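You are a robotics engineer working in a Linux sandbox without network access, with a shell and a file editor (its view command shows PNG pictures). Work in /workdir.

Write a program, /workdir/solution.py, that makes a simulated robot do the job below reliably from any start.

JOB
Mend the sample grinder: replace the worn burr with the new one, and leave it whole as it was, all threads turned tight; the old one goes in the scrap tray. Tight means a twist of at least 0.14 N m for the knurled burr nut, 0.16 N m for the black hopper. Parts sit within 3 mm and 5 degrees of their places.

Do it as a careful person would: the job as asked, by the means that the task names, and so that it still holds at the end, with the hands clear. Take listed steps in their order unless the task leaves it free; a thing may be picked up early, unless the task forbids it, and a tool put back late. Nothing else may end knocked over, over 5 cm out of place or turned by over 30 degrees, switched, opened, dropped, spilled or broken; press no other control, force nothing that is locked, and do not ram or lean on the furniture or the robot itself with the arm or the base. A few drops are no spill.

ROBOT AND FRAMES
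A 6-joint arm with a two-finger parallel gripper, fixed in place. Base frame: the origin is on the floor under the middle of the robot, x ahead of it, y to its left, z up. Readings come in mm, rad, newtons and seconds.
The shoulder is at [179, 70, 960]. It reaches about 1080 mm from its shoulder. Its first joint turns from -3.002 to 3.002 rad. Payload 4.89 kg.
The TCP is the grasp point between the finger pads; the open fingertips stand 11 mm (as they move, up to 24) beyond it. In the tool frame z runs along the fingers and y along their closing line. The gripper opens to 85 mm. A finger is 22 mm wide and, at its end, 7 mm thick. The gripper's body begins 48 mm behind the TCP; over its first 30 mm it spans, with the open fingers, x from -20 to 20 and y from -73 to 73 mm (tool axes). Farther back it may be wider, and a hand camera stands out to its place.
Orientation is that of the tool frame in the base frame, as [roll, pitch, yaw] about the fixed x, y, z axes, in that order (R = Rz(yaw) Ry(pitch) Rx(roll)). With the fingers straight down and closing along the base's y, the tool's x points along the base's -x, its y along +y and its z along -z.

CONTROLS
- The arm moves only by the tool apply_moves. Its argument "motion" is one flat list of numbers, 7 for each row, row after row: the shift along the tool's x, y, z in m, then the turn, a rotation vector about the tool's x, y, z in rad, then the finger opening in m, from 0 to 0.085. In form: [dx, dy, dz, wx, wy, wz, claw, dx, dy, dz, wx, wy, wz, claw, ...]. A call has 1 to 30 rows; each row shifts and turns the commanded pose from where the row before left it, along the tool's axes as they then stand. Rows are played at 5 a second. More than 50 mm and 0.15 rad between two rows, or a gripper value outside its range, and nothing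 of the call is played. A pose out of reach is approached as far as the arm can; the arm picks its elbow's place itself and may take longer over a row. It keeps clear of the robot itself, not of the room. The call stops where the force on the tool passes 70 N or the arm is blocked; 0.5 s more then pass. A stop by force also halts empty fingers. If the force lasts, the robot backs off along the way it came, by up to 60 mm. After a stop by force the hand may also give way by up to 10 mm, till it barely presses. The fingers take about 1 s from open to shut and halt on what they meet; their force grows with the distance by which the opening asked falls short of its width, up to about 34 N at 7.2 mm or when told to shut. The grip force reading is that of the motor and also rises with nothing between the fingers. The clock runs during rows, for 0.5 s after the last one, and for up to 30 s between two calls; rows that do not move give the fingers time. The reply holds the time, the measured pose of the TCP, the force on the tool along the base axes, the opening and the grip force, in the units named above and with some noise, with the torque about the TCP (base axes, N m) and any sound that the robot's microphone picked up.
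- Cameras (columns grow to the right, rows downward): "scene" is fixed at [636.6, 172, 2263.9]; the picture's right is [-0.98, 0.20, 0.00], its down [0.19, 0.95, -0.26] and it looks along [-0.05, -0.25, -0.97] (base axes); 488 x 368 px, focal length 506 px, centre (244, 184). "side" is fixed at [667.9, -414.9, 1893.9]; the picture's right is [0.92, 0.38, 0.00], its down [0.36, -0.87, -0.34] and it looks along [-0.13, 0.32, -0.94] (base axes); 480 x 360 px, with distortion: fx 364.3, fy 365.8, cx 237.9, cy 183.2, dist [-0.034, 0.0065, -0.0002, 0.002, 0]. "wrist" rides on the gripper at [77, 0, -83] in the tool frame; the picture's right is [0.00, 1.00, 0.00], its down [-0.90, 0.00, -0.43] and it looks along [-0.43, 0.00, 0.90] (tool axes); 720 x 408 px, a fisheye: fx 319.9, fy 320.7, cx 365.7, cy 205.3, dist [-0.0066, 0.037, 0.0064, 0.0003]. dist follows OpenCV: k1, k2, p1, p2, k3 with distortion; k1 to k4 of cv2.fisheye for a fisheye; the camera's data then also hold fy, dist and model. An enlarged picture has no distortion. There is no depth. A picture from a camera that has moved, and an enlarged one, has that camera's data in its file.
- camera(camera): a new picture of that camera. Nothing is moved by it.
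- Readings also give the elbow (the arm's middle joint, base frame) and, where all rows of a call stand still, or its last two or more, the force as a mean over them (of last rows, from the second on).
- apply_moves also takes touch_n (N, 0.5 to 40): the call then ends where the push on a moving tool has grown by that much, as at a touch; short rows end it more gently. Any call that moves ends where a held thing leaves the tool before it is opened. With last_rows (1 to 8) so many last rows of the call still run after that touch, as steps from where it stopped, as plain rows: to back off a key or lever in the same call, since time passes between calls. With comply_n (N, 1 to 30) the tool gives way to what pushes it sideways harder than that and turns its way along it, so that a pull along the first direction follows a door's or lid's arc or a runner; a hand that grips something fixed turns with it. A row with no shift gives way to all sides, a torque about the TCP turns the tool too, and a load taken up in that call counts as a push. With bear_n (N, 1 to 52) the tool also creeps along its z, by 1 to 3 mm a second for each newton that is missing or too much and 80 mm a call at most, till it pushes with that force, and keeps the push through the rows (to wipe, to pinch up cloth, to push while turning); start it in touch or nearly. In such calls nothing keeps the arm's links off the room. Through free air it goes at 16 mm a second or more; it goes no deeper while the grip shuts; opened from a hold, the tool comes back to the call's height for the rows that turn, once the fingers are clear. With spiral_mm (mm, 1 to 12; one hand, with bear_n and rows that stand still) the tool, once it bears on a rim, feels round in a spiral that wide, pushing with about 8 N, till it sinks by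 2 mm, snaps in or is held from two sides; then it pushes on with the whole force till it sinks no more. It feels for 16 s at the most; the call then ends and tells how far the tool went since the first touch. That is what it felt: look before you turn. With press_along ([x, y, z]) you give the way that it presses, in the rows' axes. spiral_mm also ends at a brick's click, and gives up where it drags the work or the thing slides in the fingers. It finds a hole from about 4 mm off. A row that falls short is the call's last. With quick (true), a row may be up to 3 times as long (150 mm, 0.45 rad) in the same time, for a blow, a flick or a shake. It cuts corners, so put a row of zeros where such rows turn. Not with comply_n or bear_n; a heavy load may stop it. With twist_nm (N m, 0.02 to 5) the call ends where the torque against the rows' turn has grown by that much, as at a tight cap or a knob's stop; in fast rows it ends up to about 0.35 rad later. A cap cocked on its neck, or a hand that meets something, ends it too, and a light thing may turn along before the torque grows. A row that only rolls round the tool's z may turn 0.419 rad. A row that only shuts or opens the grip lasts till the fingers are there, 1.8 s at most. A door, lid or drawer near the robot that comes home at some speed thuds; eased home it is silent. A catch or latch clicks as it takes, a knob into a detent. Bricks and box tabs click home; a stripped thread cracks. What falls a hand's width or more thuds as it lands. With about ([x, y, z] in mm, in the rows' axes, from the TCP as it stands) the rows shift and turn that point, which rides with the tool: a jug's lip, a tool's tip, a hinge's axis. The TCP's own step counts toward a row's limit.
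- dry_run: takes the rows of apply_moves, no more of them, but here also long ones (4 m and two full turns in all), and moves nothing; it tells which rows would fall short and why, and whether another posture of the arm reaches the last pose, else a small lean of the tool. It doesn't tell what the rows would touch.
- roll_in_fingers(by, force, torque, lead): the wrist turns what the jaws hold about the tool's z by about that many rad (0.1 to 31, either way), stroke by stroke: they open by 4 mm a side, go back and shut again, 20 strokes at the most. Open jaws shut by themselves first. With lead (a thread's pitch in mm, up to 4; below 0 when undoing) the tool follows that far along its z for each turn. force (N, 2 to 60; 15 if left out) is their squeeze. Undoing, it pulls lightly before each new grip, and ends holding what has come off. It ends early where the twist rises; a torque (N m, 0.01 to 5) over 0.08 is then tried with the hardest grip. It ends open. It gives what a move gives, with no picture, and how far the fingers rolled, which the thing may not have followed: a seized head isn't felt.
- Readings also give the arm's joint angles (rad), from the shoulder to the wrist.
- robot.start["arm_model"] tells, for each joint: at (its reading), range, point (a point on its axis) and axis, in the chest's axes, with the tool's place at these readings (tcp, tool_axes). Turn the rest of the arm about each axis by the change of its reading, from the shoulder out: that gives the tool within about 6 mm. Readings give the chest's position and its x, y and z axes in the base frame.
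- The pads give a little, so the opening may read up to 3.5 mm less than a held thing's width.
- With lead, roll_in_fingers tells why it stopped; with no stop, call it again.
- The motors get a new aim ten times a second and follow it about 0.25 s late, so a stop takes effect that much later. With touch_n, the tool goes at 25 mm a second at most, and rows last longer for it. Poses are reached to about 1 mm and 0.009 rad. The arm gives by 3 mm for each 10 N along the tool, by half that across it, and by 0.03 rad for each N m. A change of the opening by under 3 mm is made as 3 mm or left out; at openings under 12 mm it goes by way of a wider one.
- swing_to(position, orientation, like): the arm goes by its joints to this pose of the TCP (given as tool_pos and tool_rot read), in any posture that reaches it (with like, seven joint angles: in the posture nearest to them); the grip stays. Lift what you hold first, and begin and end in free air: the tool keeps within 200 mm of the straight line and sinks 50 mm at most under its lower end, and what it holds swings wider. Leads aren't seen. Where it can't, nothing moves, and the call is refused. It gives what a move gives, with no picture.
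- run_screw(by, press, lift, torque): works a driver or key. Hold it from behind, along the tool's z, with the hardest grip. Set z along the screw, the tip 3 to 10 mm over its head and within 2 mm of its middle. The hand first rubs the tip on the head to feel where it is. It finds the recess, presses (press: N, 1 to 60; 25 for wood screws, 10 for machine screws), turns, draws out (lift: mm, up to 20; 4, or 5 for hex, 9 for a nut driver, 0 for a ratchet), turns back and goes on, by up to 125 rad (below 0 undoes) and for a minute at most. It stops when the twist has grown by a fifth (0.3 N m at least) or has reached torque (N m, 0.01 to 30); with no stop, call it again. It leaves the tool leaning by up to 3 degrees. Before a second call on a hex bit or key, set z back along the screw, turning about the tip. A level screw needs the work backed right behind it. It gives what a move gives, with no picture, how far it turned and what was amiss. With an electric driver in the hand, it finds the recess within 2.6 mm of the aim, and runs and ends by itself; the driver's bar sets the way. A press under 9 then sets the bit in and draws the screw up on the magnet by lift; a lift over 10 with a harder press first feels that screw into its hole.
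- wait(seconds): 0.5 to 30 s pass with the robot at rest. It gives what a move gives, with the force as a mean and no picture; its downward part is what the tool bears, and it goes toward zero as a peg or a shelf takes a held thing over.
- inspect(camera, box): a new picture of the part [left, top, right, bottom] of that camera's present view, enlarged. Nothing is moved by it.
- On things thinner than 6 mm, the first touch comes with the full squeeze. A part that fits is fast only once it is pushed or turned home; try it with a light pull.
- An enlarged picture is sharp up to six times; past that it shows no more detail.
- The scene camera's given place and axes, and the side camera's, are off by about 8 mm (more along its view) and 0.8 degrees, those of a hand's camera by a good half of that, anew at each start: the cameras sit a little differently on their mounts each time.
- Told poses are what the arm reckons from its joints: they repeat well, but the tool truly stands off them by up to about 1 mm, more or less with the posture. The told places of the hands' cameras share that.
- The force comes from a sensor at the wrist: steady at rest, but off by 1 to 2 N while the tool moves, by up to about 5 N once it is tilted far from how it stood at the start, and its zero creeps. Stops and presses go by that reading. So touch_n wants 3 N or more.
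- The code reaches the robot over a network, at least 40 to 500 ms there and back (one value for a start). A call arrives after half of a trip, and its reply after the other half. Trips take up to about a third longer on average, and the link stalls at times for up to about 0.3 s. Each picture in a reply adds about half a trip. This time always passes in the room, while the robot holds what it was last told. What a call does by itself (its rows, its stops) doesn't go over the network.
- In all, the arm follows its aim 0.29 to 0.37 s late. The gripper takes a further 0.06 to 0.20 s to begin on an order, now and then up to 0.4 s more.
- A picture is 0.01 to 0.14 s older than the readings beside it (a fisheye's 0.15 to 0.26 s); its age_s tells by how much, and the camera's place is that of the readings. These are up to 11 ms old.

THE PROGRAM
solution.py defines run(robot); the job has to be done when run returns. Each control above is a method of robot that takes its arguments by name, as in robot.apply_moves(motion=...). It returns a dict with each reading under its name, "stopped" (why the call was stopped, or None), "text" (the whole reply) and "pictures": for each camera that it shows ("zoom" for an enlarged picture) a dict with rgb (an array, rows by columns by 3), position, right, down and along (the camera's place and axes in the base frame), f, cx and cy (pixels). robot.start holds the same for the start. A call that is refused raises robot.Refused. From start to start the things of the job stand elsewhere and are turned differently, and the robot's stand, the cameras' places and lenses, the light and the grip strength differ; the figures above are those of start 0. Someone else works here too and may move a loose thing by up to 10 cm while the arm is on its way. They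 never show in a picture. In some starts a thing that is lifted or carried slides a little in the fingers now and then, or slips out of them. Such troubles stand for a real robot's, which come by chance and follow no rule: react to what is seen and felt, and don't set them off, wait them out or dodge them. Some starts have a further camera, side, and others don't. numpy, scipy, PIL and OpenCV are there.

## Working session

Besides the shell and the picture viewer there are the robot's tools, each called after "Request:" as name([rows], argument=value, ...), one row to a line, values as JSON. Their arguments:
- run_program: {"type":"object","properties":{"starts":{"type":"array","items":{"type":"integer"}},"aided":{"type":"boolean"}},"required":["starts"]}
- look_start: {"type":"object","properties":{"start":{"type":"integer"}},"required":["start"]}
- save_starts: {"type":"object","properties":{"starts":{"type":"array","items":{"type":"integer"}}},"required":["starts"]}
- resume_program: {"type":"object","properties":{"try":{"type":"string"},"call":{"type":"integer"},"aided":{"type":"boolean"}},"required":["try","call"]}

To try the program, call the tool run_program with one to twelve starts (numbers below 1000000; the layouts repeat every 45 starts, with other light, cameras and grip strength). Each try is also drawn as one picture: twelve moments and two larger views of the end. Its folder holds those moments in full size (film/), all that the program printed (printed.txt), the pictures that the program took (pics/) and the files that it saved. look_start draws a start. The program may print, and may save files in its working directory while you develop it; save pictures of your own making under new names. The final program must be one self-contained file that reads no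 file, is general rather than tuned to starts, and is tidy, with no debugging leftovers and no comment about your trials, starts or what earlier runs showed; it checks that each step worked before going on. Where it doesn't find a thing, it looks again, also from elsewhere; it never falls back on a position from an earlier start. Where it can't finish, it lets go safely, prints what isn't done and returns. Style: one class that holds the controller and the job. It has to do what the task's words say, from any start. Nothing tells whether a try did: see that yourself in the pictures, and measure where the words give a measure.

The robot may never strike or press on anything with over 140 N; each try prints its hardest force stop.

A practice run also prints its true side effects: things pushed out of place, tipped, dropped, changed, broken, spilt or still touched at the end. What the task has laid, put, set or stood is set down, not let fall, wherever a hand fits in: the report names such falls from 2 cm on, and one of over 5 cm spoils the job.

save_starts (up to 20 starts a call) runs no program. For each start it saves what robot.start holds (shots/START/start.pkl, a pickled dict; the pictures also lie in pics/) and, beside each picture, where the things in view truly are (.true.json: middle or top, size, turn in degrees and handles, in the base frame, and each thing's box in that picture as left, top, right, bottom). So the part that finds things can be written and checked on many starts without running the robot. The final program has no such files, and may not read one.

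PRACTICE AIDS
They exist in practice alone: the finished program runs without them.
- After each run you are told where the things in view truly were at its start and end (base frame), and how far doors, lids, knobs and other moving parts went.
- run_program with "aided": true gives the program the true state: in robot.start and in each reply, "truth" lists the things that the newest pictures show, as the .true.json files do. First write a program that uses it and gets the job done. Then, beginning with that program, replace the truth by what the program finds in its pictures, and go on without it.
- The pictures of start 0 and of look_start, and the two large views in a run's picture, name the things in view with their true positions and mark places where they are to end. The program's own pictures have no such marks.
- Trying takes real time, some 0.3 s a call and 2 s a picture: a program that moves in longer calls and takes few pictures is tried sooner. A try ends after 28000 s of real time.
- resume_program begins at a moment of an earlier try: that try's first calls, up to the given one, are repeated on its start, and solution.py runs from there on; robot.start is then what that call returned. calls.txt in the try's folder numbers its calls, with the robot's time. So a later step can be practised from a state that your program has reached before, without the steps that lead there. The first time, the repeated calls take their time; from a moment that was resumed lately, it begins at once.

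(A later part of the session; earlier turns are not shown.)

```bash
cd /workdir && sed -n 760,1100p dev/main.py; cat dev/wrap.py; cat mk.sh; cat dev/ed.py
```

```text
                options.append((cost + 10 * twist ** 2 + 3000 * abs(lean) + 40000 * short, pose))
        self.held = held
        return min(options, key=lambda option: option[0])

    def take_hold(self, name, foot):
        """Note that a part whose foot was at the given place now goes with the tool."""
        position, rotation = self.tool_pose()
        self.held, self.hold = name, Record(foot=(foot - position) @ rotation, normal=UP @ rotation)
        self.places.pop(name, None)
        self.stack.pop(name, None)

    def look_in_hand(self):
        """Measure how the part really sits between the fingers."""
        position, rotation = self.tool_pose()
        foot, normal = position + rotation @ self.hold.foot, rotation @ self.hold.normal
        tilted = [Rotation.from_rotvec(angle * rotation[:, 1]).apply(normal) for angle in (0, .13, -.13, .26, -.26, .4, -.4)]
        sight = (self.measure(self.held, foot, 5, (0,), tilted[:1], True)
                 or self.measure(self.held, foot, 16, (0, -6, -12, -18, 6), tilted, True))
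        if sight is not None:
            self.hold = Record(foot=(sight.foot - position) @ rotation, normal=sight.normal @ rotation)
        return sight is not None

    def carry_pose(self, foot, twist):
        """The tool's pose that has the held part upright with its foot at the given place."""
        rotation = self.orient(self.heading(foot) + twist)
        rotation = Rotation.from_rotvec(self.swing(rotation @ self.hold.normal, UP)).as_matrix() @ rotation
        return foot - rotation @ self.hold.foot, rotation

    def held_foot(self):
        position, rotation = self.tool_pose()
        return position + rotation @ self.hold.foot

    def pick(self, name):
        """Pick up a part from the bench."""
        part = PARTS[name]
        self.claw = 85.
        self.find_loose(name)
        foot = self.places[name]
        position, rotation = self.best_grasp(name, foot)[1]
        self.claw = min(part.width + 20, 85)
        self.travel(position + (part.height - part.grip + 38) * UP, rotation)
        sight = self.measure(name, foot, 12)
        if sight is None:
            raise InterruptedError(f'the {name} is no longer where it was')
        self.places[name] = self.levelled(name, sight, 0)
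        position = position + self.places[name] - foot
        self.glide((np.r_[position[:2], self.aim[0][2]], rotation))
        if self.feel(position, rotation, 5.):
            raise InterruptedError(f'the fingers met something on their way to the {name}')
        self.grip(name)
        self.take_hold(name, self.places[name])
        self.rise(30)

    def set_down(self, foot, twist):
        """Lower the held part onto a level place and let go. Returns False if it lands on something else."""
        name = self.held
        self.travel(*self.carry_pose(foot + 32 * UP, twist))
        self.look_in_hand()
        touched = self.feel(*self.carry_pose(foot - 8 * UP, twist))
        landed = self.held_foot()
        if not touched or landed[2] > foot[2] + 7:
            self.rise(35)
            return False
        self.release(name)
        self.places[name] = np.r_[landed[:2], foot[2]]
        self.rise(PARTS[name].height - PARTS[name].grip + 40, 25)
        return True

    def put_aside(self):
        """Stand the held part on a spot that is seen to be bare."""
        name = self.held
        part = PARTS[name]
        for least in (.6, .2):
            for spot in self.free_spots(name)[:4]:
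                twist = self.yaw_and_lean(*self.best_grasp(name, spot, (0,))[1])[0] - self.heading(spot)
                self.travel(*self.vantage(spot, twist, (70, 0, part.grip + 100)))
                bare = self.woodiness([self.snapshot()], self.grid(spot, part.outer + 10, 2), glare=.4)
                self.note('bare', np.percentile(cv2.blur(bare, (9, 9)), 2))
                if np.percentile(cv2.blur(bare, (9, 9)), 2) > least and self.set_down(spot, twist):
                    return
        raise RuntimeError(f'there is no free place for the {name}')

    def put_in_tray(self):
        name = self.held
        self.find_tray()
        foot = self.on_bench(self.tray.centre, TRAY_FLOOR)
        twists = np.linspace(-2.4, 2.4, 17)
        poses = [self.within_reach(*self.carry_pose(foot, twist)) for twist in twists]
        costs = [self.crowding(*pose, 50, 'tray') + 10 * twist ** 2 + 60 * abs(pose[1][:, 1] @ self.tray.axes[:, 1])
                 for twist, pose in zip(twists, poses)]
        if not self.set_down(foot, twists[np.argmin(costs)]):
            raise InterruptedError('the worn burr did not reach the floor of the tray')

    def lies_in_tray(self, name):
        self.claw = 85.
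        self.find_tray()
        foot = self.on_bench(self.tray.centre, TRAY_FLOOR)
        sight = self.measure(name, foot, 45)
        if sight is None:
            return False
        self.places[name] = self.levelled(name, sight, TRAY_FLOOR)
        return bool((np.abs((self.places[name] - foot) @ self.tray.axes)[:2] < [45, 33]).all())

    # ---- Threads and fits

    def reach_for(self, name, twist):
        """Bring the open fingers around a part on the grinder and grip it."""
        part = PARTS[name]
        position, rotation = self.grasp_pose(name, self.on_bench(self.axis, self.stack[name]), twist)
        self.claw = part.width + 18
        self.travel(self.on_bench(position, self.stack_height() + 34), rotation)
        if self.feel(position, rotation, 5.) and self.aim[0][2] > position[2] + 3:
            raise InterruptedError(f'the fingers met something on their way to the {name}')
        self.grip(name)

    def regrip(self, name, twist):
        """Let go of a part on its thread, wind the wrist back and grip it again, centred on the axis."""
        self.release(name)
        self.roll(self.twist() - twist)
        self.glide(self.grasp_pose(name, self.on_bench(self.axis, self.stack[name]), twist))
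        self.grip(name)

    def turn(self, name, angle, pace=.4, **options):
        """Turn a gripped part on its thread and keep track of its height. Returns the reason for a stop."""
        part = PARTS[name]
        before = self.twist()
        stopped = self.roll(angle, part.pitch, pace, **options)
        height = self.stack[name] + (self.twist() - before) * part.pitch / (2 * np.pi)
        self.stack[name] = np.clip(height, part.seat, part.seat + part.thread + .5)
        return stopped

    def unscrew(self, name):
        """Turn a gripped part until a light pull lifts it."""
        part = PARTS[name]
        for _ in range(int(part.thread / part.pitch * np.pi / STROKE) + 7):
            self.turn(name, -2 * STROKE, twist_nm=.45)
            if self.stack[name] > part.seat + part.thread and not self.feel(self.aim[0] + 7 * UP, self.aim[1], 5.):
                return
            self.regrip(name, -STROKE)
        raise InterruptedError(f'the {name} does not come off')

    def tighten(self, name):
        """Turn a seated part in small steps to its torque. Returns the greatest torque reached."""
        part = PARTS[name]
        self.regrip(name, 1.)
        zero = np.mean([self.robot.wait(seconds=.5)['ft_torque'][2] for _ in range(2)])
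        torque = greatest = 0.
        for _ in range(30):
            self.roll(np.clip(.5 * (part.torque - greatest) / .65, .025, .07))
            torque = self.reading['ft_torque'][2] - zero
            greatest = max(greatest, torque)
            self.note('torque', torque)
            if torque >= part.torque:
                break
        return greatest

    def screw_on(self, name):
        """Run a gripped part down its thread and tighten it."""
        part = PARTS[name]
        for _ in range(int(part.thread / part.pitch * np.pi / STROKE) + 6):
            near = self.stack[name] - part.seat < part.pitch + 1
            if self.turn(name, self.twist() + STROKE, .15 if near else .35, twist_nm=.08):
                self.note('stop at', self.stack[name] - part.seat)
                if self.stack[name] - part.seat > 2.5:
                    self.regrip(name, 1.)
                    if self.turn(name, 1., .08, twist_nm=.1):
                        raise InterruptedError(f'the {name} binds before it is home')
                elif self.tighten(name) > part.tight + .02:
                    return
            self.regrip(name, STROKE)
        raise InterruptedError(f'the {name} does not come tight')

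    def insert(self, name, twist):
        """Lower the held part over the shaft, to its seat or to the start of its thread."""
        part = PARTS[name]
        home = self.on_bench(self.axis, part.seat + part.thread)
        self.travel(*self.carry_pose(self.on_bench(home, self.stack_height() + 5), twist))
        position, rotation = self.carry_pose(home - 4 * UP, twist)
        searches = 0
        for _ in range(6):
            before = self.held_foot()[2]
            self.feel(position, rotation)
            if self.held_foot()[2] < home[2] + 1.8:
                return
            if before - self.held_foot()[2] < .7:
                searches += 1
                if searches > 2:
                    break
                self.play(self.pause(4), bear_n=8, spiral_mm=2 * searches + 1)
                self.aim = self.tool_pose()[0], self.aim[1]
            position = np.r_[self.tool_pose()[0][:2], position[2]]
        raise InterruptedError(f'the {name} does not go on')

    # ---- The job

    def prepare(self):
        """Find the grinder, the tray, the new burr and room to put parts aside."""
        self.find_grinder()
        views = self.study_grinder()
        self.claw = 85.
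        views += self.survey([(170, 60, 0.), (-130, 90, 0.)])
        self.wood = np.median([self.wood_colour(view) for view in views], 0)
        self.card = self.spot_card(views)
        self.tray = self.spot_tray(views, self.axis, 420)
        self.chart_bench(views)
        if not any(self.look_for('new burr', place, 0.) for place in self.spot_loose(views, 'new burr')):
            self.find_loose('new burr')
        if self.tray is None:
            self.find_tray()

    def lift_off(self, name):
        """Take a part off the grinder."""
        part = PARTS[name]
        twist = -STROKE if part.thread else 0.
        self.look_at_grinder(twist)
        self.reach_for(name, twist)
        if part.thread:
            self.unscrew(name)
        self.take_hold(name, self.tool_pose()[0] - part.grip * UP)
        self.rise(max(self.bench + self.stack_height() + 10 - self.held_foot()[2], 5), 8)

    def fetch(self, name):
        """Get a part into the hand from wherever it is."""
        if name in self.places and np.linalg.norm((self.places[name] - self.axis)[:2]) < 60:
            self.look_at_grinder()
            height, _ = self.look_on_grinder(name)
            if height is not None:
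                self.stack[name] = height
                del self.places[name]
        if name in self.stack:
            self.lift_off(name)
        elif self.held != name:
            self.pick(name)

    def remove(self, name):
        if name == 'worn burr' and name in self.places and self.lies_in_tray(name):
            return
        self.fetch(name)
        if name != 'worn burr':
            self.put_aside()
            return
        self.put_in_tray()
        if not self.lies_in_tray(name):
            raise InterruptedError('the worn burr was not seen in the tray')

    def held_within(self, offset, tilt):
        """Whether the held part is no farther off the tool's axis and tilted no more than given."""
        x, y, z = self.hold.foot
        return np.hypot(x, y) < offset and -self.hold.normal[2] > np.cos(tilt) and -4 < z - PARTS[self.held].grip < 9

    def fit(self, name):
        part = PARTS[name]
        twist = STROKE if part.thread else 0.
        self.fetch(name)
        self.look_at_grinder(twist)
        if not (self.look_in_hand() and self.held_within(9, .3)):
            self.put_aside()
            raise InterruptedError(f'the {name} sat badly in the fingers')
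        self.insert(name, twist)
        self.stack[name] = self.held_foot()[2] - self.bench
        centred = self.held_within(1.3, .025)
        self.held = None
        if part.thread:
            if not centred:
                self.regrip(name, twist)
            self.screw_on(name)
        self.release(name)
        self.rise(45, 20)
        height, home = self.look_on_grinder(name)
        if height is None:
            del self.stack[name]
            self.places[name] = self.axis
        else:
            self.stack[name] = height
        if not home:
            raise InterruptedError(f'the {name} does not sit well')

    def clear_hand(self):
        """After a mishap, open empty fingers and lift the tool clear."""
        if not self.held:
            self.set_claw(min(self.reading['opening'] + 20, 85))
        below = PARTS[self.held].grip if self.held else 24
        self.rise(max(self.bench + self.stack_height() + below + 15 - self.aim[0][2], 5))

    def attempt(self, step, *arguments):
        for _ in range(ATTEMPTS):
            try:
                return step(*arguments)
            except InterruptedError as trouble:
                print(f'Trying again: {trouble}.')
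                self.clear_hand()
        raise RuntimeError('a step failed again and again')

    def run(self):
        steps = [('find the things', self.prepare)]
        steps += [(f'take off the {name}', self.remove, name) for name in ('hopper', 'ring', 'nut', 'worn burr')]
        steps += [(f'fit the {name}', self.fit, name) for name in ('new burr', 'nut', 'ring', 'hopper')]
        try:
            while steps:
                self.attempt(*steps[0][1:])
                steps.pop(0)
            print('The grinder is mended.')
        except (RuntimeError, InterruptedError, self.robot.Refused) as trouble:
            print(f'Giving up: {trouble}. Not done: {", ".join(step[0] for step in steps)}.')
        self.clear_hand()


def run(robot):
    GrinderMender(robot).run()


# ---------------- dev logging
import time, pickle
NAMES={'hopper':'black hopper','ring':'red cutting ring','nut':'knurled burr nut','worn burr':'worn burr','new burr':'new burr'}
f1=lambda v,n=1:'('+' '.join(f'{x:.{n}f}' for x in np.ravel(v))+')'
class Spy:
    def __init__(s,r): s.r=r; s.start=r.start; s.Refused=r.Refused; s.truth={}; s.n=0; s.t=0; s.log=open('log.txt','w'); s.keep(r.start)
    def keep(s,rep):
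        s.t=rep.get('t',s.t)
        for t in rep.get('truth') or []:
            old=s.truth.get(t['name']); s.truth[t['name']]=t
        return rep
    def say(s,*a): print(f'{s.n:4d} {s.t:6.1f}',*a,file=s.log,flush=True)
    def __getattr__(s,k):
        def call(**kw):
            s.n+=1; rep=s.keep(getattr(s.r,k)(**kw))
            extra=[x for x in rep['text'].split('\n') if x.split(':')[0] not in ('t','tool_pos','tool_rot','contact_force','ft_torque','opening','grip_force','joint angles','elbow','chest position','chest axes','mean force',"joints allow a turn about the tool's z of")] if k=='apply_moves' else []
            extra=[x for x in extra if not x.startswith('stops so far')]
            if extra: s.say('   ~',{a:b for a,b in kw.items() if a!='motion'},' | '.join(extra).split('; the commanded')[0][:200].replace('the force on the tool changed by as much as was asked','touch'),'p',f1(rep['tool_pos']),'F',f1(rep['contact_force']),'op',rep['opening'])
            return rep
        return call
class Dbg(GrinderMender):
    meas=[]
    def tr(s,name):
        t=s.robot.truth.get(NAMES.get(name,'red cutting ring' if 0 else ''))
        return t
    def note(s,name,*a):
        if len(a)<3: return s.robot.say('   .',name,f1(a,3))
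        r,q,view,c,n=a; t=s.tr(name); e=''
        if t: e='err'+f1(c-PARTS[name].height/2*n-t['centre'])+f' truetilt {t["tilt"]}'
        elif s.axis is not None: e='vs axis'+f1(c-s.on_bench(s.axis,PARTS[name].seat+PARTS[name].height))
        col=''
        if s.wood is not None:
            h=s.hue(s.sample(view,c+s.circle(np.mean(PARTS[name].radii),0,24)[None])[0][0])-s.wood; col=f1(np.median(h,0)[:2],2)+str(s.colour_fits(view,name,c,n))
        s.meas.append(dict(n=s.robot.n,name=name,r=r,q=q,c=c,normal=n,pos=view['position'],f=view['f'],cx=view['cx'],truth=t,held=s.held,pose=s.tool_pose(),mount=s.mount,axis=s.axis,bench=s.bench,wood=s.wood)); pickle.dump(s.meas,open('meas.pkl','wb'))
        s.robot.say(f'   m {name} r={r:.2f} q={q:.2f} c={f1(c)} n={f1(np.degrees(n[:2]))}',e,col)
def traced(k,after=None):
    def f(s,*a,**kw):
        s.robot.say('>',k,*[x if isinstance(x,str) else f1(x) for x in a if isinstance(x,(str,float,int,np.ndarray))])
        try: r=getattr(GrinderMender,k)(s,*a,**kw)
        except Exception as e:
            s.robot.say('!',k,repr(e)); raise
        if after: s.robot.say('<',k,after(s,r))
        return r
    setattr(Dbg,k,f)
for k in 'remove fit pick put_aside put_in_tray set_down unscrew tighten screw_on find_loose wide_survey clear_hand'.split(): traced(k)
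traced('study_grinder',lambda s,r:f'mount {f1(s.mount[:3])} {f1(np.degrees(s.mount[3:]),2)} axis {f1(s.axis)}')
traced('prepare',lambda s,r:f'card {s.card and (f1(s.card.centre),f1(s.card.axes[:2,1],2),round(float(s.card.score),2))} true {s.robot.truth.get("grinder leaflet",{}).get("centre")} tray {f1(s.tray.centre)} {s.tray.score:.2f} true {s.robot.truth.get("scrap",{}).get("top")}')
traced('find_tray',lambda s,r:f'tray {f1(s.tray.centre)} {s.tray.score:.2f} true {s.robot.truth.get("scrap",{}).get("top")}')
traced('look_at_grinder',lambda s,r:f'axis {f1(s.axis)}')
traced('look_in_hand',lambda s,r:f'{r} foot {f1(s.hold.foot)} n {f1(np.degrees(s.hold.normal[:2]))}')
traced('insert',lambda s,r:f'foot-axis {f1(s.held_foot()-s.axis)} F {f1(s.reading["contact_force"])} aimerr {f1(s.tool_pose()[0]-s.aim[0])}')
def _roll(s,a,*b,**kw):
    r=GrinderMender.roll(s,a,*b,**kw)
    if kw: s.robot.say(f'   roll {a:.1f} p-axis {f1(s.tool_pose()[0]-s.axis)} F {f1(s.reading["contact_force"])} Tz {s.reading["ft_torque"][2]} op {s.reading["opening"]} gf {s.reading["grip_force"]}')
    return r
Dbg.roll=_roll
def _card(s,views):
    pickle.dump(dict(views=[{k:(v.astype(np.uint8) if k=='rgb' else v) for k,v in w.items() if k!='tone'} for w in views],mount=s.mount,axis=s.axis,bench=s.bench,truth=s.robot.truth),open('survey.pkl','wb'))
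    return GrinderMender.spot_card(s,views)
Dbg.spot_card=_card
def run(robot):
    spy=Spy(robot); d=Dbg(spy); d.run(); print('cpu',round(time.process_time()))
#!/bin/bash
cd /workdir; cat dev/main.py dev/wrap.py $1 > solution.py; python3 -c "import ast;ast.parse(open('solution.py').read())"
import re
class Ed:
    def __init__(s,f='/workdir/dev/main.py'): s.f=f; s.s=open(f).read()
    def rep(s,a,b,n=1):
        assert s.s.count(a)>=1 and (not n or s.s.count(a)==n),(a,s.s.count(a)); s.s=s.s.replace(a,b)
    def span(s,name):
        m=re.search(r'    def '+name+r'\(.*?(?=\n\n    (def |@|# ----)|\n\n\ndef run)',s.s,re.S); assert m,name; return m
    def method(s,name,body): m=s.span(name); s.s=s.s[:m.start()]+body.strip('\n')+s.s[m.end():]
    def after(s,name,body): m=s.span(name); s.s=s.s[:m.end()]+'\n\n'+body.strip('\n')+s.s[m.end():]
    def drop(s,name): m=s.span(name); s.s=s.s[:m.start()]+s.s[m.end()+2:]
    def save(s): open(s.f,'w').write(s.s)
```

```bash
cd /workdir && ./mk.sh && nproc
```

```text
2
```

Request:
run_program(starts=[1,2,4,5,6,7,8,10,12,13,14,16], aided=true)

```text
start 1: the program ran to its end; ended at 673 s after 285 calls; force stops 0; side effects: none; picture: runs/015_start1/film.png
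truly, at the start (base frame, mm): sample grinder middle [658.0, -380.0, 999.0], turned -180.0 degrees; new burr middle [550.0, -195.0, 922.0], turned -132.0 degrees; red cutting ring middle [658.0, -402.0, 1061.0], turned -180.0 degrees; knurled burr nut middle [658.0, -402.0, 1084.0], turned -180.0 degrees; black hopper middle [658.0, -402.0, 1088.0], turned -180.0 degrees; worn burr middle [658.0, -402.0, 1065.0], turned -180.0 degrees; scrap top [757.0, -221.0, 914.0], turned -164.0 degrees
truly, at the end (base frame, mm): sample grinder middle [658.0, -380.0, 999.0], turned -180.0 degrees; new burr middle [658.0, -402.0, 1065.0], turned -142.0 degrees; red cutting ring middle [658.0, -403.0, 1061.0], turned 180.0 degrees; knurled burr nut middle [658.0, -402.0, 1084.0], turned -153.0 degrees; black hopper middle [658.0, -402.0, 1089.0], turned 53.0 degrees; worn burr middle [762.0, -228.0, 926.0], turned 145.0 degrees; scrap top [757.0, -221.0, 914.0], turned -164.0 degrees; grinder leaflet middle [650.0, -603.0, 1043.0], turned -177.0 degrees; scrap tray middle [757.0, -221.0, 921.0], turned -164.0 degrees; top sink unit drawer middle [846.0, -372.0, 777.0], slid to 0.0 (shut 0.0, open 475.0)
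truly, parts that move: top sink unit drawer slides from 0 (shut) to 475 (open) mm: 0 at the start, 0 to 0 on the way, 0 at the end; second sink unit drawer slides from 0 (shut) to 475 (open) mm: 0 at the start, 0 to 0 on the way, 0 at the end
The grinder is mended.
cpu 9

start 2: the program ran to its end; ended at 671 s after 344 calls; force stops 0; side effects: none; picture: runs/015_start2/film.png
truly, at the start (base frame, mm): sample grinder middle [671.0, -225.0, 999.0], turned 177.0 degrees; new burr middle [558.0, -88.0, 922.0], turned -146.0 degrees; red cutting ring middle [670.0, -247.0, 1061.0], turned 177.0 degrees; knurled burr nut middle [670.0, -247.0, 1084.0], turned 177.0 degrees; black hopper middle [670.0, -247.0, 1088.0], turned 177.0 degrees; scrap top [900.0, -234.0, 914.0], turned -162.0 degrees
truly, at the end (base frame, mm): sample grinder middle [671.0, -225.0, 999.0], turned 177.0 degrees; new burr middle [670.0, -247.0, 1065.0], turned -179.0 degrees; red cutting ring middle [670.0, -248.0, 1061.0], turned 178.0 degrees; knurled burr nut middle [670.0, -247.0, 1084.0], turned -170.0 degrees; black hopper middle [670.0, -247.0, 1089.0], turned 51.0 degrees; worn burr middle [905.0, -240.0, 926.0], turned 158.0 degrees; scrap top [900.0, -234.0, 914.0], turned -162.0 degrees; grinder leaflet middle [740.0, -519.0, 1043.0], turned 177.0 degrees; scrap tray middle [900.0, -234.0, 921.0], turned -162.0 degrees
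truly, parts that move: top sink unit drawer slides from 0 (shut) to 475 (open) mm: 0 at the start, 0 to 0 on the way, 0 at the end; second sink unit drawer slides from 0 (shut) to 475 (open) mm: 0 at the start, 0 to 0 on the way, 0 at the end
The grinder is mended.
cpu 9

start 4: the program ran to its end; ended at 555 s after 285 calls; force stops 0; side effects: none; picture: runs/015_start4/film.png
truly, at the start (base frame, mm): sample grinder middle [741.0, -339.0, 999.0], turned 162.0 degrees; new burr middle [575.0, -129.0, 922.0], turned -115.0 degrees; red cutting ring middle [734.0, -361.0, 1061.0], turned 162.0 degrees; knurled burr nut middle [734.0, -361.0, 1084.0], turned 162.0 degrees; black hopper middle [734.0, -361.0, 1088.0], turned 162.0 degrees; worn burr middle [734.0, -361.0, 1065.0], turned 162.0 degrees; scrap top [925.0, -235.0, 914.0], turned -179.0 degrees
truly, at the end (base frame, mm): sample grinder middle [741.0, -339.0, 999.0], turned 162.0 degrees; new burr middle [734.0, -361.0, 1065.0], turned -110.0 degrees; red cutting ring middle [735.0, -361.0, 1061.0], turned 162.0 degrees; knurled burr nut middle [734.0, -361.0, 1084.0], turned -179.0 degrees; black hopper middle [734.0, -361.0, 1089.0], turned 37.0 degrees; worn burr middle [922.0, -241.0, 926.0], turned 108.0 degrees; scrap top [925.0, -235.0, 914.0], turned -179.0 degrees; grinder leaflet middle [754.0, -570.0, 1043.0], turned 178.0 degrees; scrap tray middle [925.0, -235.0, 921.0], turned -179.0 degrees; top sink unit drawer middle [946.0, -322.0, 777.0], slid to 0.0 (shut 0.0, open 475.0)
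truly, parts that move: top sink unit drawer slides from 0 (shut) to 475 (open) mm: 0 at the start, 0 to 0 on the way, 0 at the end; second sink unit drawer slides from 0 (shut) to 475 (open) mm: 0 at the start, 0 to 0 on the way, 0 at the end
The grinder is mended.
cpu 10

start 5: the program ran to its end; ended at 641 s after 310 calls; force stops 0; side effects: none; picture: runs/015_start5/film.png
truly, at the start (base frame, mm): sample grinder middle [700.0, -309.0, 999.0], turned 173.0 degrees; new burr middle [538.0, -330.0, 922.0], turned -41.0 degrees; red cutting ring middle [697.0, -332.0, 1061.0], turned 173.0 degrees; knurled burr nut middle [697.0, -332.0, 1084.0], turned 173.0 degrees; black hopper middle [697.0, -332.0, 1088.0], turned 173.0 degrees; worn burr middle [697.0, -332.0, 1065.0], turned 173.0 degrees; scrap top [854.0, -300.0, 914.0], turned 173.0 degrees
truly, at the end (base frame, mm): sample grinder middle [700.0, -310.0, 999.0], turned 173.0 degrees; new burr middle [698.0, -332.0, 1065.0], turned -51.0 degrees; red cutting ring middle [697.0, -332.0, 1061.0], turned -118.0 degrees; knurled burr nut middle [697.0, -332.0, 1084.0], turned -158.0 degrees; black hopper middle [697.0, -332.0, 1089.0], turned 48.0 degrees; worn burr middle [857.0, -304.0, 926.0], turned 67.0 degrees; scrap top [854.0, -300.0, 914.0], turned 173.0 degrees; scrap tray middle [854.0, -300.0, 921.0], turned 173.0 degrees; grinder leaflet middle [715.0, -567.0, 1043.0], turned 170.0 degrees; top sink unit drawer middle [896.0, -372.0, 777.0], slid to 0.0 (shut 0.0, open 475.0)
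truly, parts that move: top sink unit drawer slides from 0 (shut) to 475 (open) mm: 0 at the start, 0 to 0 on the way, 0 at the end; second sink unit drawer slides from 0 (shut) to 475 (open) mm: 0 at the start, 0 to 0 on the way, 0 at the end
Trying again: the new burr does not go on.
The grinder is mended.
cpu 10

start 6: the program ran to its end; ended at 399 s after 195 calls; force stops 0; side effects: none; picture: runs/015_start6/film.png
truly, at the start (base frame, mm): sample grinder middle [630.0, -262.0, 999.0], turned -136.0 degrees; new burr middle [644.0, -75.0, 922.0], turned -118.0 degrees; red cutting ring middle [646.0, -278.0, 1061.0], turned -136.0 degrees; knurled burr nut middle [646.0, -278.0, 1084.0], turned -136.0 degrees; black hopper middle [646.0, -278.0, 1088.0], turned -136.0 degrees; worn burr middle [646.0, -278.0, 1065.0], turned -136.0 degrees; scrap top [866.0, -239.0, 914.0], turned 155.0 degrees
truly, at the end (base frame, mm): sample grinder middle [630.0, -262.0, 999.0], turned -136.0 degrees; new burr middle [647.0, -278.0, 1065.0], turned -134.0 degrees; red cutting ring middle [526.0, -110.0, 926.0], turned -129.0 degrees; knurled burr nut middle [502.0, -374.0, 917.0], turned -176.0 degrees; black hopper middle [779.0, -110.0, 952.0], turned -51.0 degrees; worn burr middle [869.0, -246.0, 926.0], turned 149.0 degrees; scrap top [866.0, -239.0, 914.0], turned 155.0 degrees; grinder leaflet middle [700.0, -507.0, 1043.0], turned -173.0 degrees; scrap tray middle [866.0, -239.0, 921.0], turned 155.0 degrees
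truly, parts that move: top sink unit drawer slides from 0 (shut) to 475 (open) mm: 0 at the start, 0 to 0 on the way, 0 at the end; second sink unit drawer slides from 0 (shut) to 475 (open) mm: 0 at the start, 0 to 0 on the way, 0 at the end
Trying again: the nut is no longer where it was.
Trying again: the nut is no longer where it was.
Trying again: the nut is no longer where it was.
Trying again: the nut is no longer where it was.
Trying again: the nut is no longer where it was.
Trying again: the nut is no longer where it was.
Giving up: a step failed again and again. Not done: fit the nut, fit the ring, fit the hopper.
cpu 8

start 7: the program ran to its end; ended at 1195 s after 534 calls; force stops 0; side effects: none; picture: runs/015_start7/film.png
truly, at the start (base frame, mm): sample grinder middle [650.0, -340.0, 999.0], turned 177.0 degrees; new burr middle [648.0, -166.0, 922.0], turned -175.0 degrees; red cutting ring middle [649.0, -363.0, 1061.0], turned 177.0 degrees; knurled burr nut middle [649.0, -363.0, 1084.0], turned 177.0 degrees; black hopper middle [649.0, -363.0, 1088.0], turned 177.0 degrees; scrap top [759.0, -165.0, 914.0], turned -150.0 degrees
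truly, at the end (base frame, mm): sample grinder middle [650.0, -340.0, 999.0], turned 177.0 degrees; new burr middle [649.0, -363.0, 1065.0], turned 170.0 degrees; red cutting ring middle [469.0, -303.0, 926.0], turned -123.0 degrees; knurled burr nut middle [648.0, -362.0, 1084.0], turned -43.0 degrees; black hopper middle [517.0, -195.0, 952.0], turned -112.0 degrees; worn burr middle [765.0, -167.0, 926.0], turned 161.0 degrees; scrap top [759.0, -165.0, 914.0], turned -150.0 degrees; grinder leaflet middle [642.0, -558.0, 1043.0], turned 177.0 degrees; scrap tray middle [759.0, -165.0, 921.0], turned -150.0 degrees; top sink unit drawer middle [846.0, -322.0, 777.0], slid to 0.0 (shut 0.0, open 475.0)
truly, parts that move: top sink unit drawer slides from 0 (shut) to 475 (open) mm: 0 at the start, 0 to 0 on the way, 0 at the end; second sink unit drawer slides from 0 (shut) to 475 (open) mm: 0 at the start, 0 to 0 on the way, 0 at the end
Trying again: the nut slipped out of the fingers.
Trying again: the nut does not come tight.
Trying again: the nut sat badly in the fingers.
Trying again: the nut does not come tight.
Trying again: the nut sat badly in the fingers.
Trying again: the nut does not come tight.
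Giving up: a step failed again and again. Not done: fit the nut, fit the ring, fit the hopper.
cpu 11

start 8: the program ran to its end; ended at 603 s after 297 calls; force stops 0; side effects: none; picture: runs/015_start8/film.png
truly, at the start (base frame, mm): sample grinder middle [579.0, -315.0, 999.0], turned 149.0 degrees; new burr middle [447.0, -169.0, 922.0], turned -106.0 degrees; red cutting ring middle [568.0, -334.0, 1061.0], turned 149.0 degrees; knurled burr nut middle [568.0, -334.0, 1084.0], turned 149.0 degrees; black hopper middle [568.0, -334.0, 1088.0], turned 149.0 degrees; worn burr middle [568.0, -334.0, 1065.0], turned 149.0 degrees; scrap top [813.0, -286.0, 914.0], turned 159.0 degrees
truly, at the end (base frame, mm): sample grinder middle [579.0, -315.0, 999.0], turned 149.0 degrees; new burr middle [568.0, -334.0, 1065.0], turned -111.0 degrees; red cutting ring middle [568.0, -334.0, 1061.0], turned 171.0 degrees; knurled burr nut middle [568.0, -334.0, 1084.0], turned -95.0 degrees; black hopper middle [568.0, -334.0, 1089.0], turned 21.0 degrees; worn burr middle [816.0, -295.0, 926.0], turned 95.0 degrees; scrap top [813.0, -286.0, 914.0], turned 159.0 degrees; grinder leaflet middle [670.0, -618.0, 1043.0], turned 179.0 degrees; scrap tray middle [813.0, -286.0, 921.0], turned 159.0 degrees
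truly, parts that move: top sink unit drawer slides from 0 (shut) to 475 (open) mm: 0 at the start, 0 to 0 on the way, 0 at the end; second sink unit drawer slides from 0 (shut) to 475 (open) mm: 0 at the start, 0 to 0 on the way, 0 at the end
Trying again: the nut is no longer where it was.
The grinder is mended.
cpu 9

start 10: the program ran to its end; ended at 672 s after 278 calls; force stops 0; side effects: none; picture: runs/015_start10/film.png
truly, at the start (base frame, mm): sample grinder middle [749.0, -298.0, 999.0], turned 177.0 degrees; new burr middle [627.0, -246.0, 922.0], turned 57.0 degrees; red cutting ring middle [748.0, -321.0, 1061.0], turned 177.0 degrees; knurled burr nut middle [748.0, -321.0, 1084.0], turned 177.0 degrees; black hopper middle [748.0, -321.0, 1088.0], turned 177.0 degrees; worn burr middle [748.0, -321.0, 1065.0], turned 177.0 degrees; scrap top [907.0, -341.0, 914.0], turned -172.0 degrees
truly, at the end (base frame, mm): sample grinder middle [749.0, -298.0, 999.0], turned 177.0 degrees; new burr middle [748.0, -321.0, 1065.0], turned 59.0 degrees; red cutting ring middle [749.0, -321.0, 1061.0], turned 177.0 degrees; knurled burr nut middle [748.0, -321.0, 1084.0], turned -162.0 degrees; black hopper middle [748.0, -321.0, 1089.0], turned 51.0 degrees; worn burr middle [911.0, -345.0, 926.0], turned 47.0 degrees; scrap top [907.0, -342.0, 914.0], turned -172.0 degrees; scrap tray middle [907.0, -342.0, 921.0], turned -172.0 degrees; grinder leaflet middle [743.0, -584.0, 1043.0], turned 176.0 degrees; top sink unit drawer middle [946.0, -372.0, 777.0], slid to 0.0 (shut 0.0, open 475.0)
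truly, parts that move: top sink unit drawer slides from 0 (shut) to 475 (open) mm: 0 at the start, 0 to 0 on the way, 0 at the end
The grinder is mended.
cpu 10

start 12: the program ran to its end; ended at 620 s after 287 calls; force stops 0; side effects: none; picture: runs/015_start12/film.png
truly, at the start (base frame, mm): sample grinder middle [597.0, -367.0, 999.0], turned -179.0 degrees; new burr middle [504.0, -265.0, 922.0], turned -96.0 degrees; red cutting ring middle [598.0, -389.0, 1061.0], turned -179.0 degrees; knurled burr nut middle [598.0, -389.0, 1084.0], turned -179.0 degrees; black hopper middle [598.0, -389.0, 1088.0], turned -179.0 degrees; scrap top [775.0, -256.0, 914.0], turned 173.0 degrees
truly, at the end (base frame, mm): sample grinder middle [598.0, -367.0, 999.0], turned -179.0 degrees; new burr middle [598.0, -389.0, 1065.0], turned -97.0 degrees; red cutting ring middle [598.0, -390.0, 1061.0], turned -179.0 degrees; knurled burr nut middle [598.0, -389.0, 1084.0], turned -153.0 degrees; black hopper middle [598.0, -389.0, 1089.0], turned 55.0 degrees; worn burr middle [778.0, -258.0, 926.0], turned 147.0 degrees; scrap top [775.0, -256.0, 914.0], turned 173.0 degrees; grinder leaflet middle [690.0, -565.0, 1043.0], turned 180.0 degrees; scrap tray middle [775.0, -256.0, 921.0], turned 173.0 degrees
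truly, parts that move: top sink unit drawer slides from 0 (shut) to 475 (open) mm: 0 at the start, 0 to 0 on the way, 0 at the end; second sink unit drawer slides from 0 (shut) to 475 (open) mm: 0 at the start, 0 to 0 on the way, 0 at the end
The grinder is mended.
cpu 9

start 13: the program ran to its end; ended at 590 s after 278 calls; force stops 0; side effects: none; picture: runs/015_start13/film.png
truly, at the start (base frame, mm): sample grinder middle [646.0, -284.0, 999.0], turned -166.0 degrees; new burr middle [531.0, -222.0, 922.0], turned 106.0 degrees; red cutting ring middle [651.0, -306.0, 1061.0], turned -166.0 degrees; knurled burr nut middle [651.0, -306.0, 1084.0], turned -166.0 degrees; black hopper middle [651.0, -306.0, 1088.0], turned -166.0 degrees; worn burr middle [651.0, -306.0, 1065.0], turned -166.0 degrees; scrap top [824.0, -273.0, 914.0], turned -174.0 degrees
truly, at the end (base frame, mm): sample grinder middle [646.0, -284.0, 999.0], turned -166.0 degrees; new burr middle [652.0, -306.0, 1065.0], turned 106.0 degrees; red cutting ring middle [652.0, -307.0, 1061.0], turned 172.0 degrees; knurled burr nut middle [652.0, -306.0, 1084.0], turned -110.0 degrees; black hopper middle [652.0, -306.0, 1089.0], turned 67.0 degrees; worn burr middle [832.0, -278.0, 926.0], turned -36.0 degrees; scrap top [824.0, -273.0, 914.0], turned -174.0 degrees; scrap tray middle [824.0, -273.0, 921.0], turned -174.0 degrees; grinder leaflet middle [699.0, -564.0, 1043.0], turned 178.0 degrees
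truly, parts that move: top sink unit drawer slides from 0 (shut) to 475 (open) mm: 0 at the start, 0 to 0 on the way, 0 at the end; second sink unit drawer slides from 0 (shut) to 475 (open) mm: 0 at the start, 0 to 0 on the way, 0 at the end
The grinder is mended.
cpu 9

start 14: the program ran to its end; ended at 520 s after 304 calls; force stops 5, the hardest at 96 N; side effects: sg nut on the floor; picture: runs/015_start14/film.png
truly, at the start (base frame, mm): sample grinder middle [464.0, -253.0, 999.0], turned -178.0 degrees; new burr middle [679.0, -103.0, 922.0], turned 166.0 degrees; red cutting ring middle [465.0, -276.0, 1061.0], turned -178.0 degrees; knurled burr nut middle [465.0, -275.0, 1084.0], turned -178.0 degrees; black hopper middle [465.0, -275.0, 1088.0], turned -178.0 degrees; worn burr middle [465.0, -276.0, 1065.0], turned -178.0 degrees; scrap top [592.0, -152.0, 914.0], turned 93.0 degrees; grinder leaflet middle [604.0, -500.0, 1043.0], turned -174.0 degrees
truly, at the end (base frame, mm): sample grinder middle [464.0, -253.0, 999.0], turned -178.0 degrees; new burr middle [679.0, -103.0, 922.0], turned 166.0 degrees; red cutting ring middle [754.0, -180.0, 926.0], turned -141.0 degrees; black hopper middle [681.0, -288.0, 952.0], turned -96.0 degrees; worn burr middle [465.0, -276.0, 1065.0], turned -178.0 degrees; scrap top [592.0, -152.0, 914.0], turned 93.0 degrees; grinder leaflet middle [604.0, -500.0, 1043.0], turned -174.0 degrees
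truly, parts that move: top sink unit drawer slides from 0 (shut) to 475 (open) mm: 0 at the start, 0 to 0 on the way, 0 at the end; second sink unit drawer slides from 0 (shut) to 475 (open) mm: 0 at the start, 0 to 0 on the way, 0 at the end
Trying again: the ring slipped out of the fingers.
Trying again: the nut slipped out of the fingers.
Trying again: stopped in row 23: the force on the tool passed its limit at 70 N (the readings are from after the stop); the commanded pose is now the measured one.
Trying again: stopped in row 24: the force on the tool passed its limit at 88 N (the readings are from after the stop); the commanded pose is now the measured one.
Trying again: stopped in row 23: the force on the tool passed its limit at 96 N (the readings are from after the stop); the commanded pose is now the measured one.
Trying again: stopped in row 23: the force on the tool passed its limit at 94 N (the readings are from after the stop); the commanded pose is now the measured one.
Trying again: stopped in row 24: the force on the tool passed its limit at 90 N (the readings are from after the stop); the commanded pose is now the measured one.
Giving up: a step failed again and again. Not done: take off the nut, take off the worn burr, fit the new burr, fit the nut, fit the ring, fit the hopper.
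cpu 15

start 16: the program ran to its end; ended at 536 s after 281 calls; force stops 0; side effects: none; picture: runs/015_start16/film.png
truly, at the start (base frame, mm): sample grinder middle [536.0, -300.0, 999.0], turned 171.0 degrees; new burr middle [458.0, -159.0, 922.0], turned -133.0 degrees; red cutting ring middle [532.0, -322.0, 1061.0], turned 171.0 degrees; knurled burr nut middle [532.0, -322.0, 1084.0], turned 171.0 degrees; black hopper middle [532.0, -322.0, 1088.0], turned 171.0 degrees; scrap top [697.0, -181.0, 914.0], turned 176.0 degrees
truly, at the end (base frame, mm): sample grinder middle [536.0, -300.0, 999.0], turned 171.0 degrees; new burr middle [532.0, -322.0, 1065.0], turned -94.0 degrees; red cutting ring middle [532.0, -322.0, 1061.0], turned 170.0 degrees; knurled burr nut middle [532.0, -322.0, 1084.0], turned -116.0 degrees; black hopper middle [532.0, -322.0, 1089.0], turned 45.0 degrees; worn burr middle [700.0, -187.0, 926.0], turned 121.0 degrees; scrap top [697.0, -181.0, 914.0], turned 176.0 degrees; grinder leaflet middle [586.0, -549.0, 1043.0], turned 180.0 degrees; scrap tray middle [697.0, -181.0, 921.0], turned 176.0 degrees
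truly, parts that move: top sink unit drawer slides from 0 (shut) to 475 (open) mm: 0 at the start, 0 to 0 on the way, 0 at the end; second sink unit drawer slides from 0 (shut) to 475 (open) mm: 0 at the start, 0 to 0 on the way, 0 at the end
The grinder is mended.
cpu 9
```

```bash
cd /workdir/runs && grep -n "fit nut" 015_start6/log.txt | head -2; awk '/> fit nut/{c++} c>=1 && c<=2' 015_start6/log.txt | head -40; echo ------; awk '/> fit nut/{c++} c>=1 && c<=1' 015_start8/log.txt | head -20; echo -----; awk '/> fit new burr/{c++} c>=1' 015_start5/log.txt | head -60
```

```text
91: 151  316.4 > fit nut
99: 158  329.7 > fit nut
 151  316.4 > fit nut
 151  316.4 > pick nut
 151  316.4 > find_loose nut
 154  320.0    m nut r=0.90 q=0.99 c=(501.7 -374.6 923.7) n=(0.0 0.0) err(-0.3 -0.6 -0.8) truetilt 0 (0.08 0.86)True
 156  324.5    m nut r=0.89 q=1.00 c=(502.2 -374.7 924.3) n=(0.0 0.0) err(0.2 -0.7 -0.2) truetilt 0 (-0.22 -0.24)False
 156  324.5 ! pick InterruptedError('the nut is no longer where it was')
 156  324.5 ! fit InterruptedError('the nut is no longer where it was')
 156  324.5 > clear_hand
 158  329.7 > fit nut
 158  329.7 > pick nut
 158  329.7 > find_loose nut
 161  333.4    m nut r=0.90 q=0.99 c=(501.7 -374.8 923.9) n=(0.0 0.0) err(-0.3 -0.8 -0.6) truetilt 0 (0.07 0.85)True
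 163  337.9    m nut r=0.89 q=1.00 c=(501.9 -374.5 924.5) n=(0.0 0.0) err(-0.1 -0.5 0.0) truetilt 0 (-0.22 -0.29)False
 163  337.9 ! pick InterruptedError('the nut is no longer where it was')
 163  337.9 ! fit InterruptedError('the nut is no longer where it was')
 163  337.9 > clear_hand
------
 158  322.2 > fit nut
 158  322.2 > pick nut
 158  322.2 > find_loose nut
 161  326.1    m nut r=0.62 q=0.97 c=(807.8 -286.1 953.7) n=(0.0 0.0) err(48.8 -107.1 29.2) truetilt 0 (0.26 0.36)False
 162  326.1    m nut r=0.87 q=0.99 c=(759.4 -179.1 923.4) n=(0.0 0.0) err(0.4 -0.1 -1.1) truetilt 0 (0.06 0.80)True
 164  329.1    m nut r=0.20 q=0.68 c=(758.4 -184.1 923.7) n=(0.0 0.0) err(-71.6 17.9 -0.8) truetilt 0 (-0.01 -0.01)False
 164  329.1 ! pick InterruptedError('the nut is no longer where it was')
 164  329.1 ! fit InterruptedError('the nut is no longer where it was')
 164  329.1 > clear_hand
-----
 139  301.3 > fit new burr
 139  301.3 > pick new burr
 139  301.3 > find_loose new burr
 142  305.8    m new burr r=0.94 q=1.00 c=(538.3 -330.8 933.0) n=(0.0 0.0) err(0.3 -0.8 -1.0) truetilt 0 (-0.18 -0.25)True
 144  308.6    m new burr r=0.85 q=1.00 c=(538.2 -331.1 934.0) n=(0.0 0.0) err(0.2 -1.1 -0.0) truetilt 0 (-0.17 -0.22)True
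 148  317.0 > look_at_grinder (0.0)
 150  321.7    m neck r=0.89 q=0.99 c=(697.2 -332.6 1057.0) n=(0.0 0.0) vs axis(-0.1 -0.3 -1.0) (-0.19 -0.28)True
 150  321.7 < look_at_grinder axis (697.1 -332.6 911.3)
 150  321.7 > look_in_hand
 151  321.7    m new burr r=0.69 q=0.99 c=(746.7 -372.8 1129.1) n=(1.5 -1.3) err(-2.6 0.5 3.1) truetilt 0 (-0.16 -0.20)True
 151  321.7 < look_in_hand True foot (2.3 -0.3 25.8) n (-1.8 0.3)
 151  321.7 > insert new burr (0.0)
 153  325.9    ~ {'touch_n': 4.0} stopped in row 4: touch p (698.0 -333.6 1116.3) F (-0.3 -0.3 -1.6) op 33.9
 154  327.3    ~ {'touch_n': 4.0} stopped in row 3: touch p (697.7 -333.0 1113.5) F (-2.0 1.2 -1.7) op 33.9
 155  329.0    ~ {'touch_n': 4.0} stopped in row 5: touch p (697.3 -332.7 1109.1) F (-2.6 1.8 -2.7) op 33.9
 156  330.4    ~ {'touch_n': 4.0} stopped in row 4: touch p (697.0 -332.3 1106.0) F (-2.9 0.9 -1.9) op 33.9
 157  331.8    ~ {'touch_n': 4.0} stopped in row 3: touch p (696.7 -332.2 1104.2) F (-3.4 1.4 -1.7) op 33.9
 158  333.1    ~ {'touch_n': 4.0} stopped in row 3: touch p (697.0 -332.3 1103.3) F (-3.4 1.7 -2.1) op 33.9
 158  333.1 ! insert InterruptedError('the new burr does not go on')
 158  333.1 ! fit InterruptedError('the new burr does not go on')
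 158  333.1 > clear_hand
 159  334.4 > fit new burr
 159  334.4 > look_at_grinder (0.0)
 161  336.3    m neck r=0.89 q=1.00 c=(697.2 -332.7 1056.6) n=(0.0 0.0) vs axis(0.1 -0.1 -1.3) (-0.18 -0.28)True
 161  336.3 < look_at_grinder axis (697.1 -332.7 911.3)
 161  336.3 > look_in_hand
 162  336.3    m new burr r=0.59 q=0.98 c=(748.8 -373.8 1129.3) n=(6.6 -4.2) err(-2.6 0.1 3.4) truetilt 7 (-0.16 -0.20)True
 162  336.3 < look_in_hand True foot (3.0 -0.6 25.7) n (-7.9 0.9)
 162  336.3 > insert new burr (0.0)
 164  340.4    ~ {'touch_n': 4.0} stopped in row 4: touch p (697.0 -332.5 1116.9) F (0.4 0.1 0.1) op 33.9
 165  341.8    ~ {'touch_n': 4.0} stopped in row 3: touch p (697.0 -332.5 1116.6) F (0.1 -0.3 -0.3) op 33.9
 166  345.7    ~ {'bear_n': 8, 'spiral_mm': 3} the tool went since the first touch: [-1.6, 0.8, -7.4] | stopped in row 4: it sank and bears again, or is held from two sides p (695.4 -331.8 1109.0) F (-0.2 0.6 0.1) op 33.9
 167  347.1    ~ {'touch_n': 4.0} stopped in row 3: touch p (695.4 -331.8 1109.0) F (0.3 0.3 -0.1) op 33.9
 168  356.0    ~ {'bear_n': 8, 'spiral_mm': 5} the tool went since the first touch: [0.2, 0.5, -27.3] | stopped in row 4: it sank and bears again, or is held from two sides p (695.7 -331.2 1081.3) F (0.4 -0.2 0.5) op 33.9
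 169  357.4    ~ {'touch_n': 4.0} stopped in row 3: touch p (695.5 -331.1 1081.3) F (0.6 -1.0 0.7) op 33.9
 169  357.4 < insert foot-axis (-1.5 1.0 144.2) F (0.6 -1.0 0.7) aimerr (-0.2 0.1 0.0)
 173  362.0    m new burr r=0.68 q=0.86 c=(697.4 -332.7 1079.1) n=(0.0 0.0) err(-0.6 -0.7 2.1) truetilt 0 (-0.19 -0.28)True
 173  362.0 > fit nut
 173  362.0 > pick nut
 173  362.0 > find_loose nut
 176  365.9    m nut r=0.90 q=0.99 c=(506.4 -392.5 924.6) n=(0.0 0.0) err(0.4 -0.5 0.1) truetilt 0 (0.07 0.84)True
 178  368.7    m nut r=0.88 q=0.99 c=(506.1 -392.3 925.6) n=(0.0 0.0) err(0.1 -0.3 1.1) truetilt 0 (0.08 0.90)True
 182  376.5 > look_at_grinder (2.8)
 185  385.3    m neck r=0.86 q=0.75 c=(696.7 -332.3 1056.2) n=(0.0 0.0) vs axis(-0.4 0.4 -1.7) (-0.19 -0.28)True
 185  385.3 < look_at_grinder axis (696.8 -332.4 911.3)
 185  385.3 > look_in_hand
 186  385.3    m nut r=0.71 q=0.95 c=(664.8 -275.5 1118.6) n=(-1.0 -0.5) err(-0.0 -0.4 1.1) truetilt 1 (0.14 1.09)True
 186  385.3 < look_in_hand True foot (0.7 -0.3 25.9) n (-0.1 0.9)
 186  385.3 > insert nut (2.8)
 188  389.8    ~ {'touch_n': 4.0} stopped in row 6: touch p (696.7 -331.9 1111.7) F (0.6 -0.2 0.7) op 20.7
 188  389.8 < insert foot-axis (0.2 -0.3 174.6) F (0.6 -0.2 0.7) aimerr (0.3 -0.2 0.0)
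 188  389.8 > screw_on nut
 189  394.6    roll 5.5 p-axis (0.7 0.1 199.4) F (3.5 -2.2 -0.1) Tz 0.04 op 20.1 gf 38.7
 194  407.4    roll 5.5 p-axis (-0.5 0.2 198.5) F (-0.6 -0.3 -0.3) Tz 0.02 op 20.4 gf 32.4
 199  420.5    roll 5.5 p-axis (0.1 -0.0 197.7) F (0.3 -0.5 0.4) Tz 0.03 op 20.7 gf 32.1
 204  433.3    roll 5.5 p-axis (-0.1 -0.0 196.4) F (-0.2 0.4 -0.3) Tz 0.05 op 20.7 gf 33.3
 209  447.7    roll 5.5 p-axis (-0.1 0.2 195.1) F (-0.2 -0.4 -0.1) Tz 0.05 op 20.1 gf 38.8
 215  465.2    roll 5.5 p-axis (0.1 -0.0 193.8) F (-0.2 -0.3 -0.2) Tz 0.05 op 20.7 gf 32.9
 221  483.1    ~ {'twist_nm': 0.08} stopped in row 6: the torque grew by the amount asked p (696.8 -332.3 1104.2) F (0.5 -0.2 -0.5) op 20.7
 221  483.1    roll 5.5 p-axis (0.0 0.1 192.9) F (0.5 -0.2 -0.5) Tz -0.06 op 20.7 gf 32.3
```

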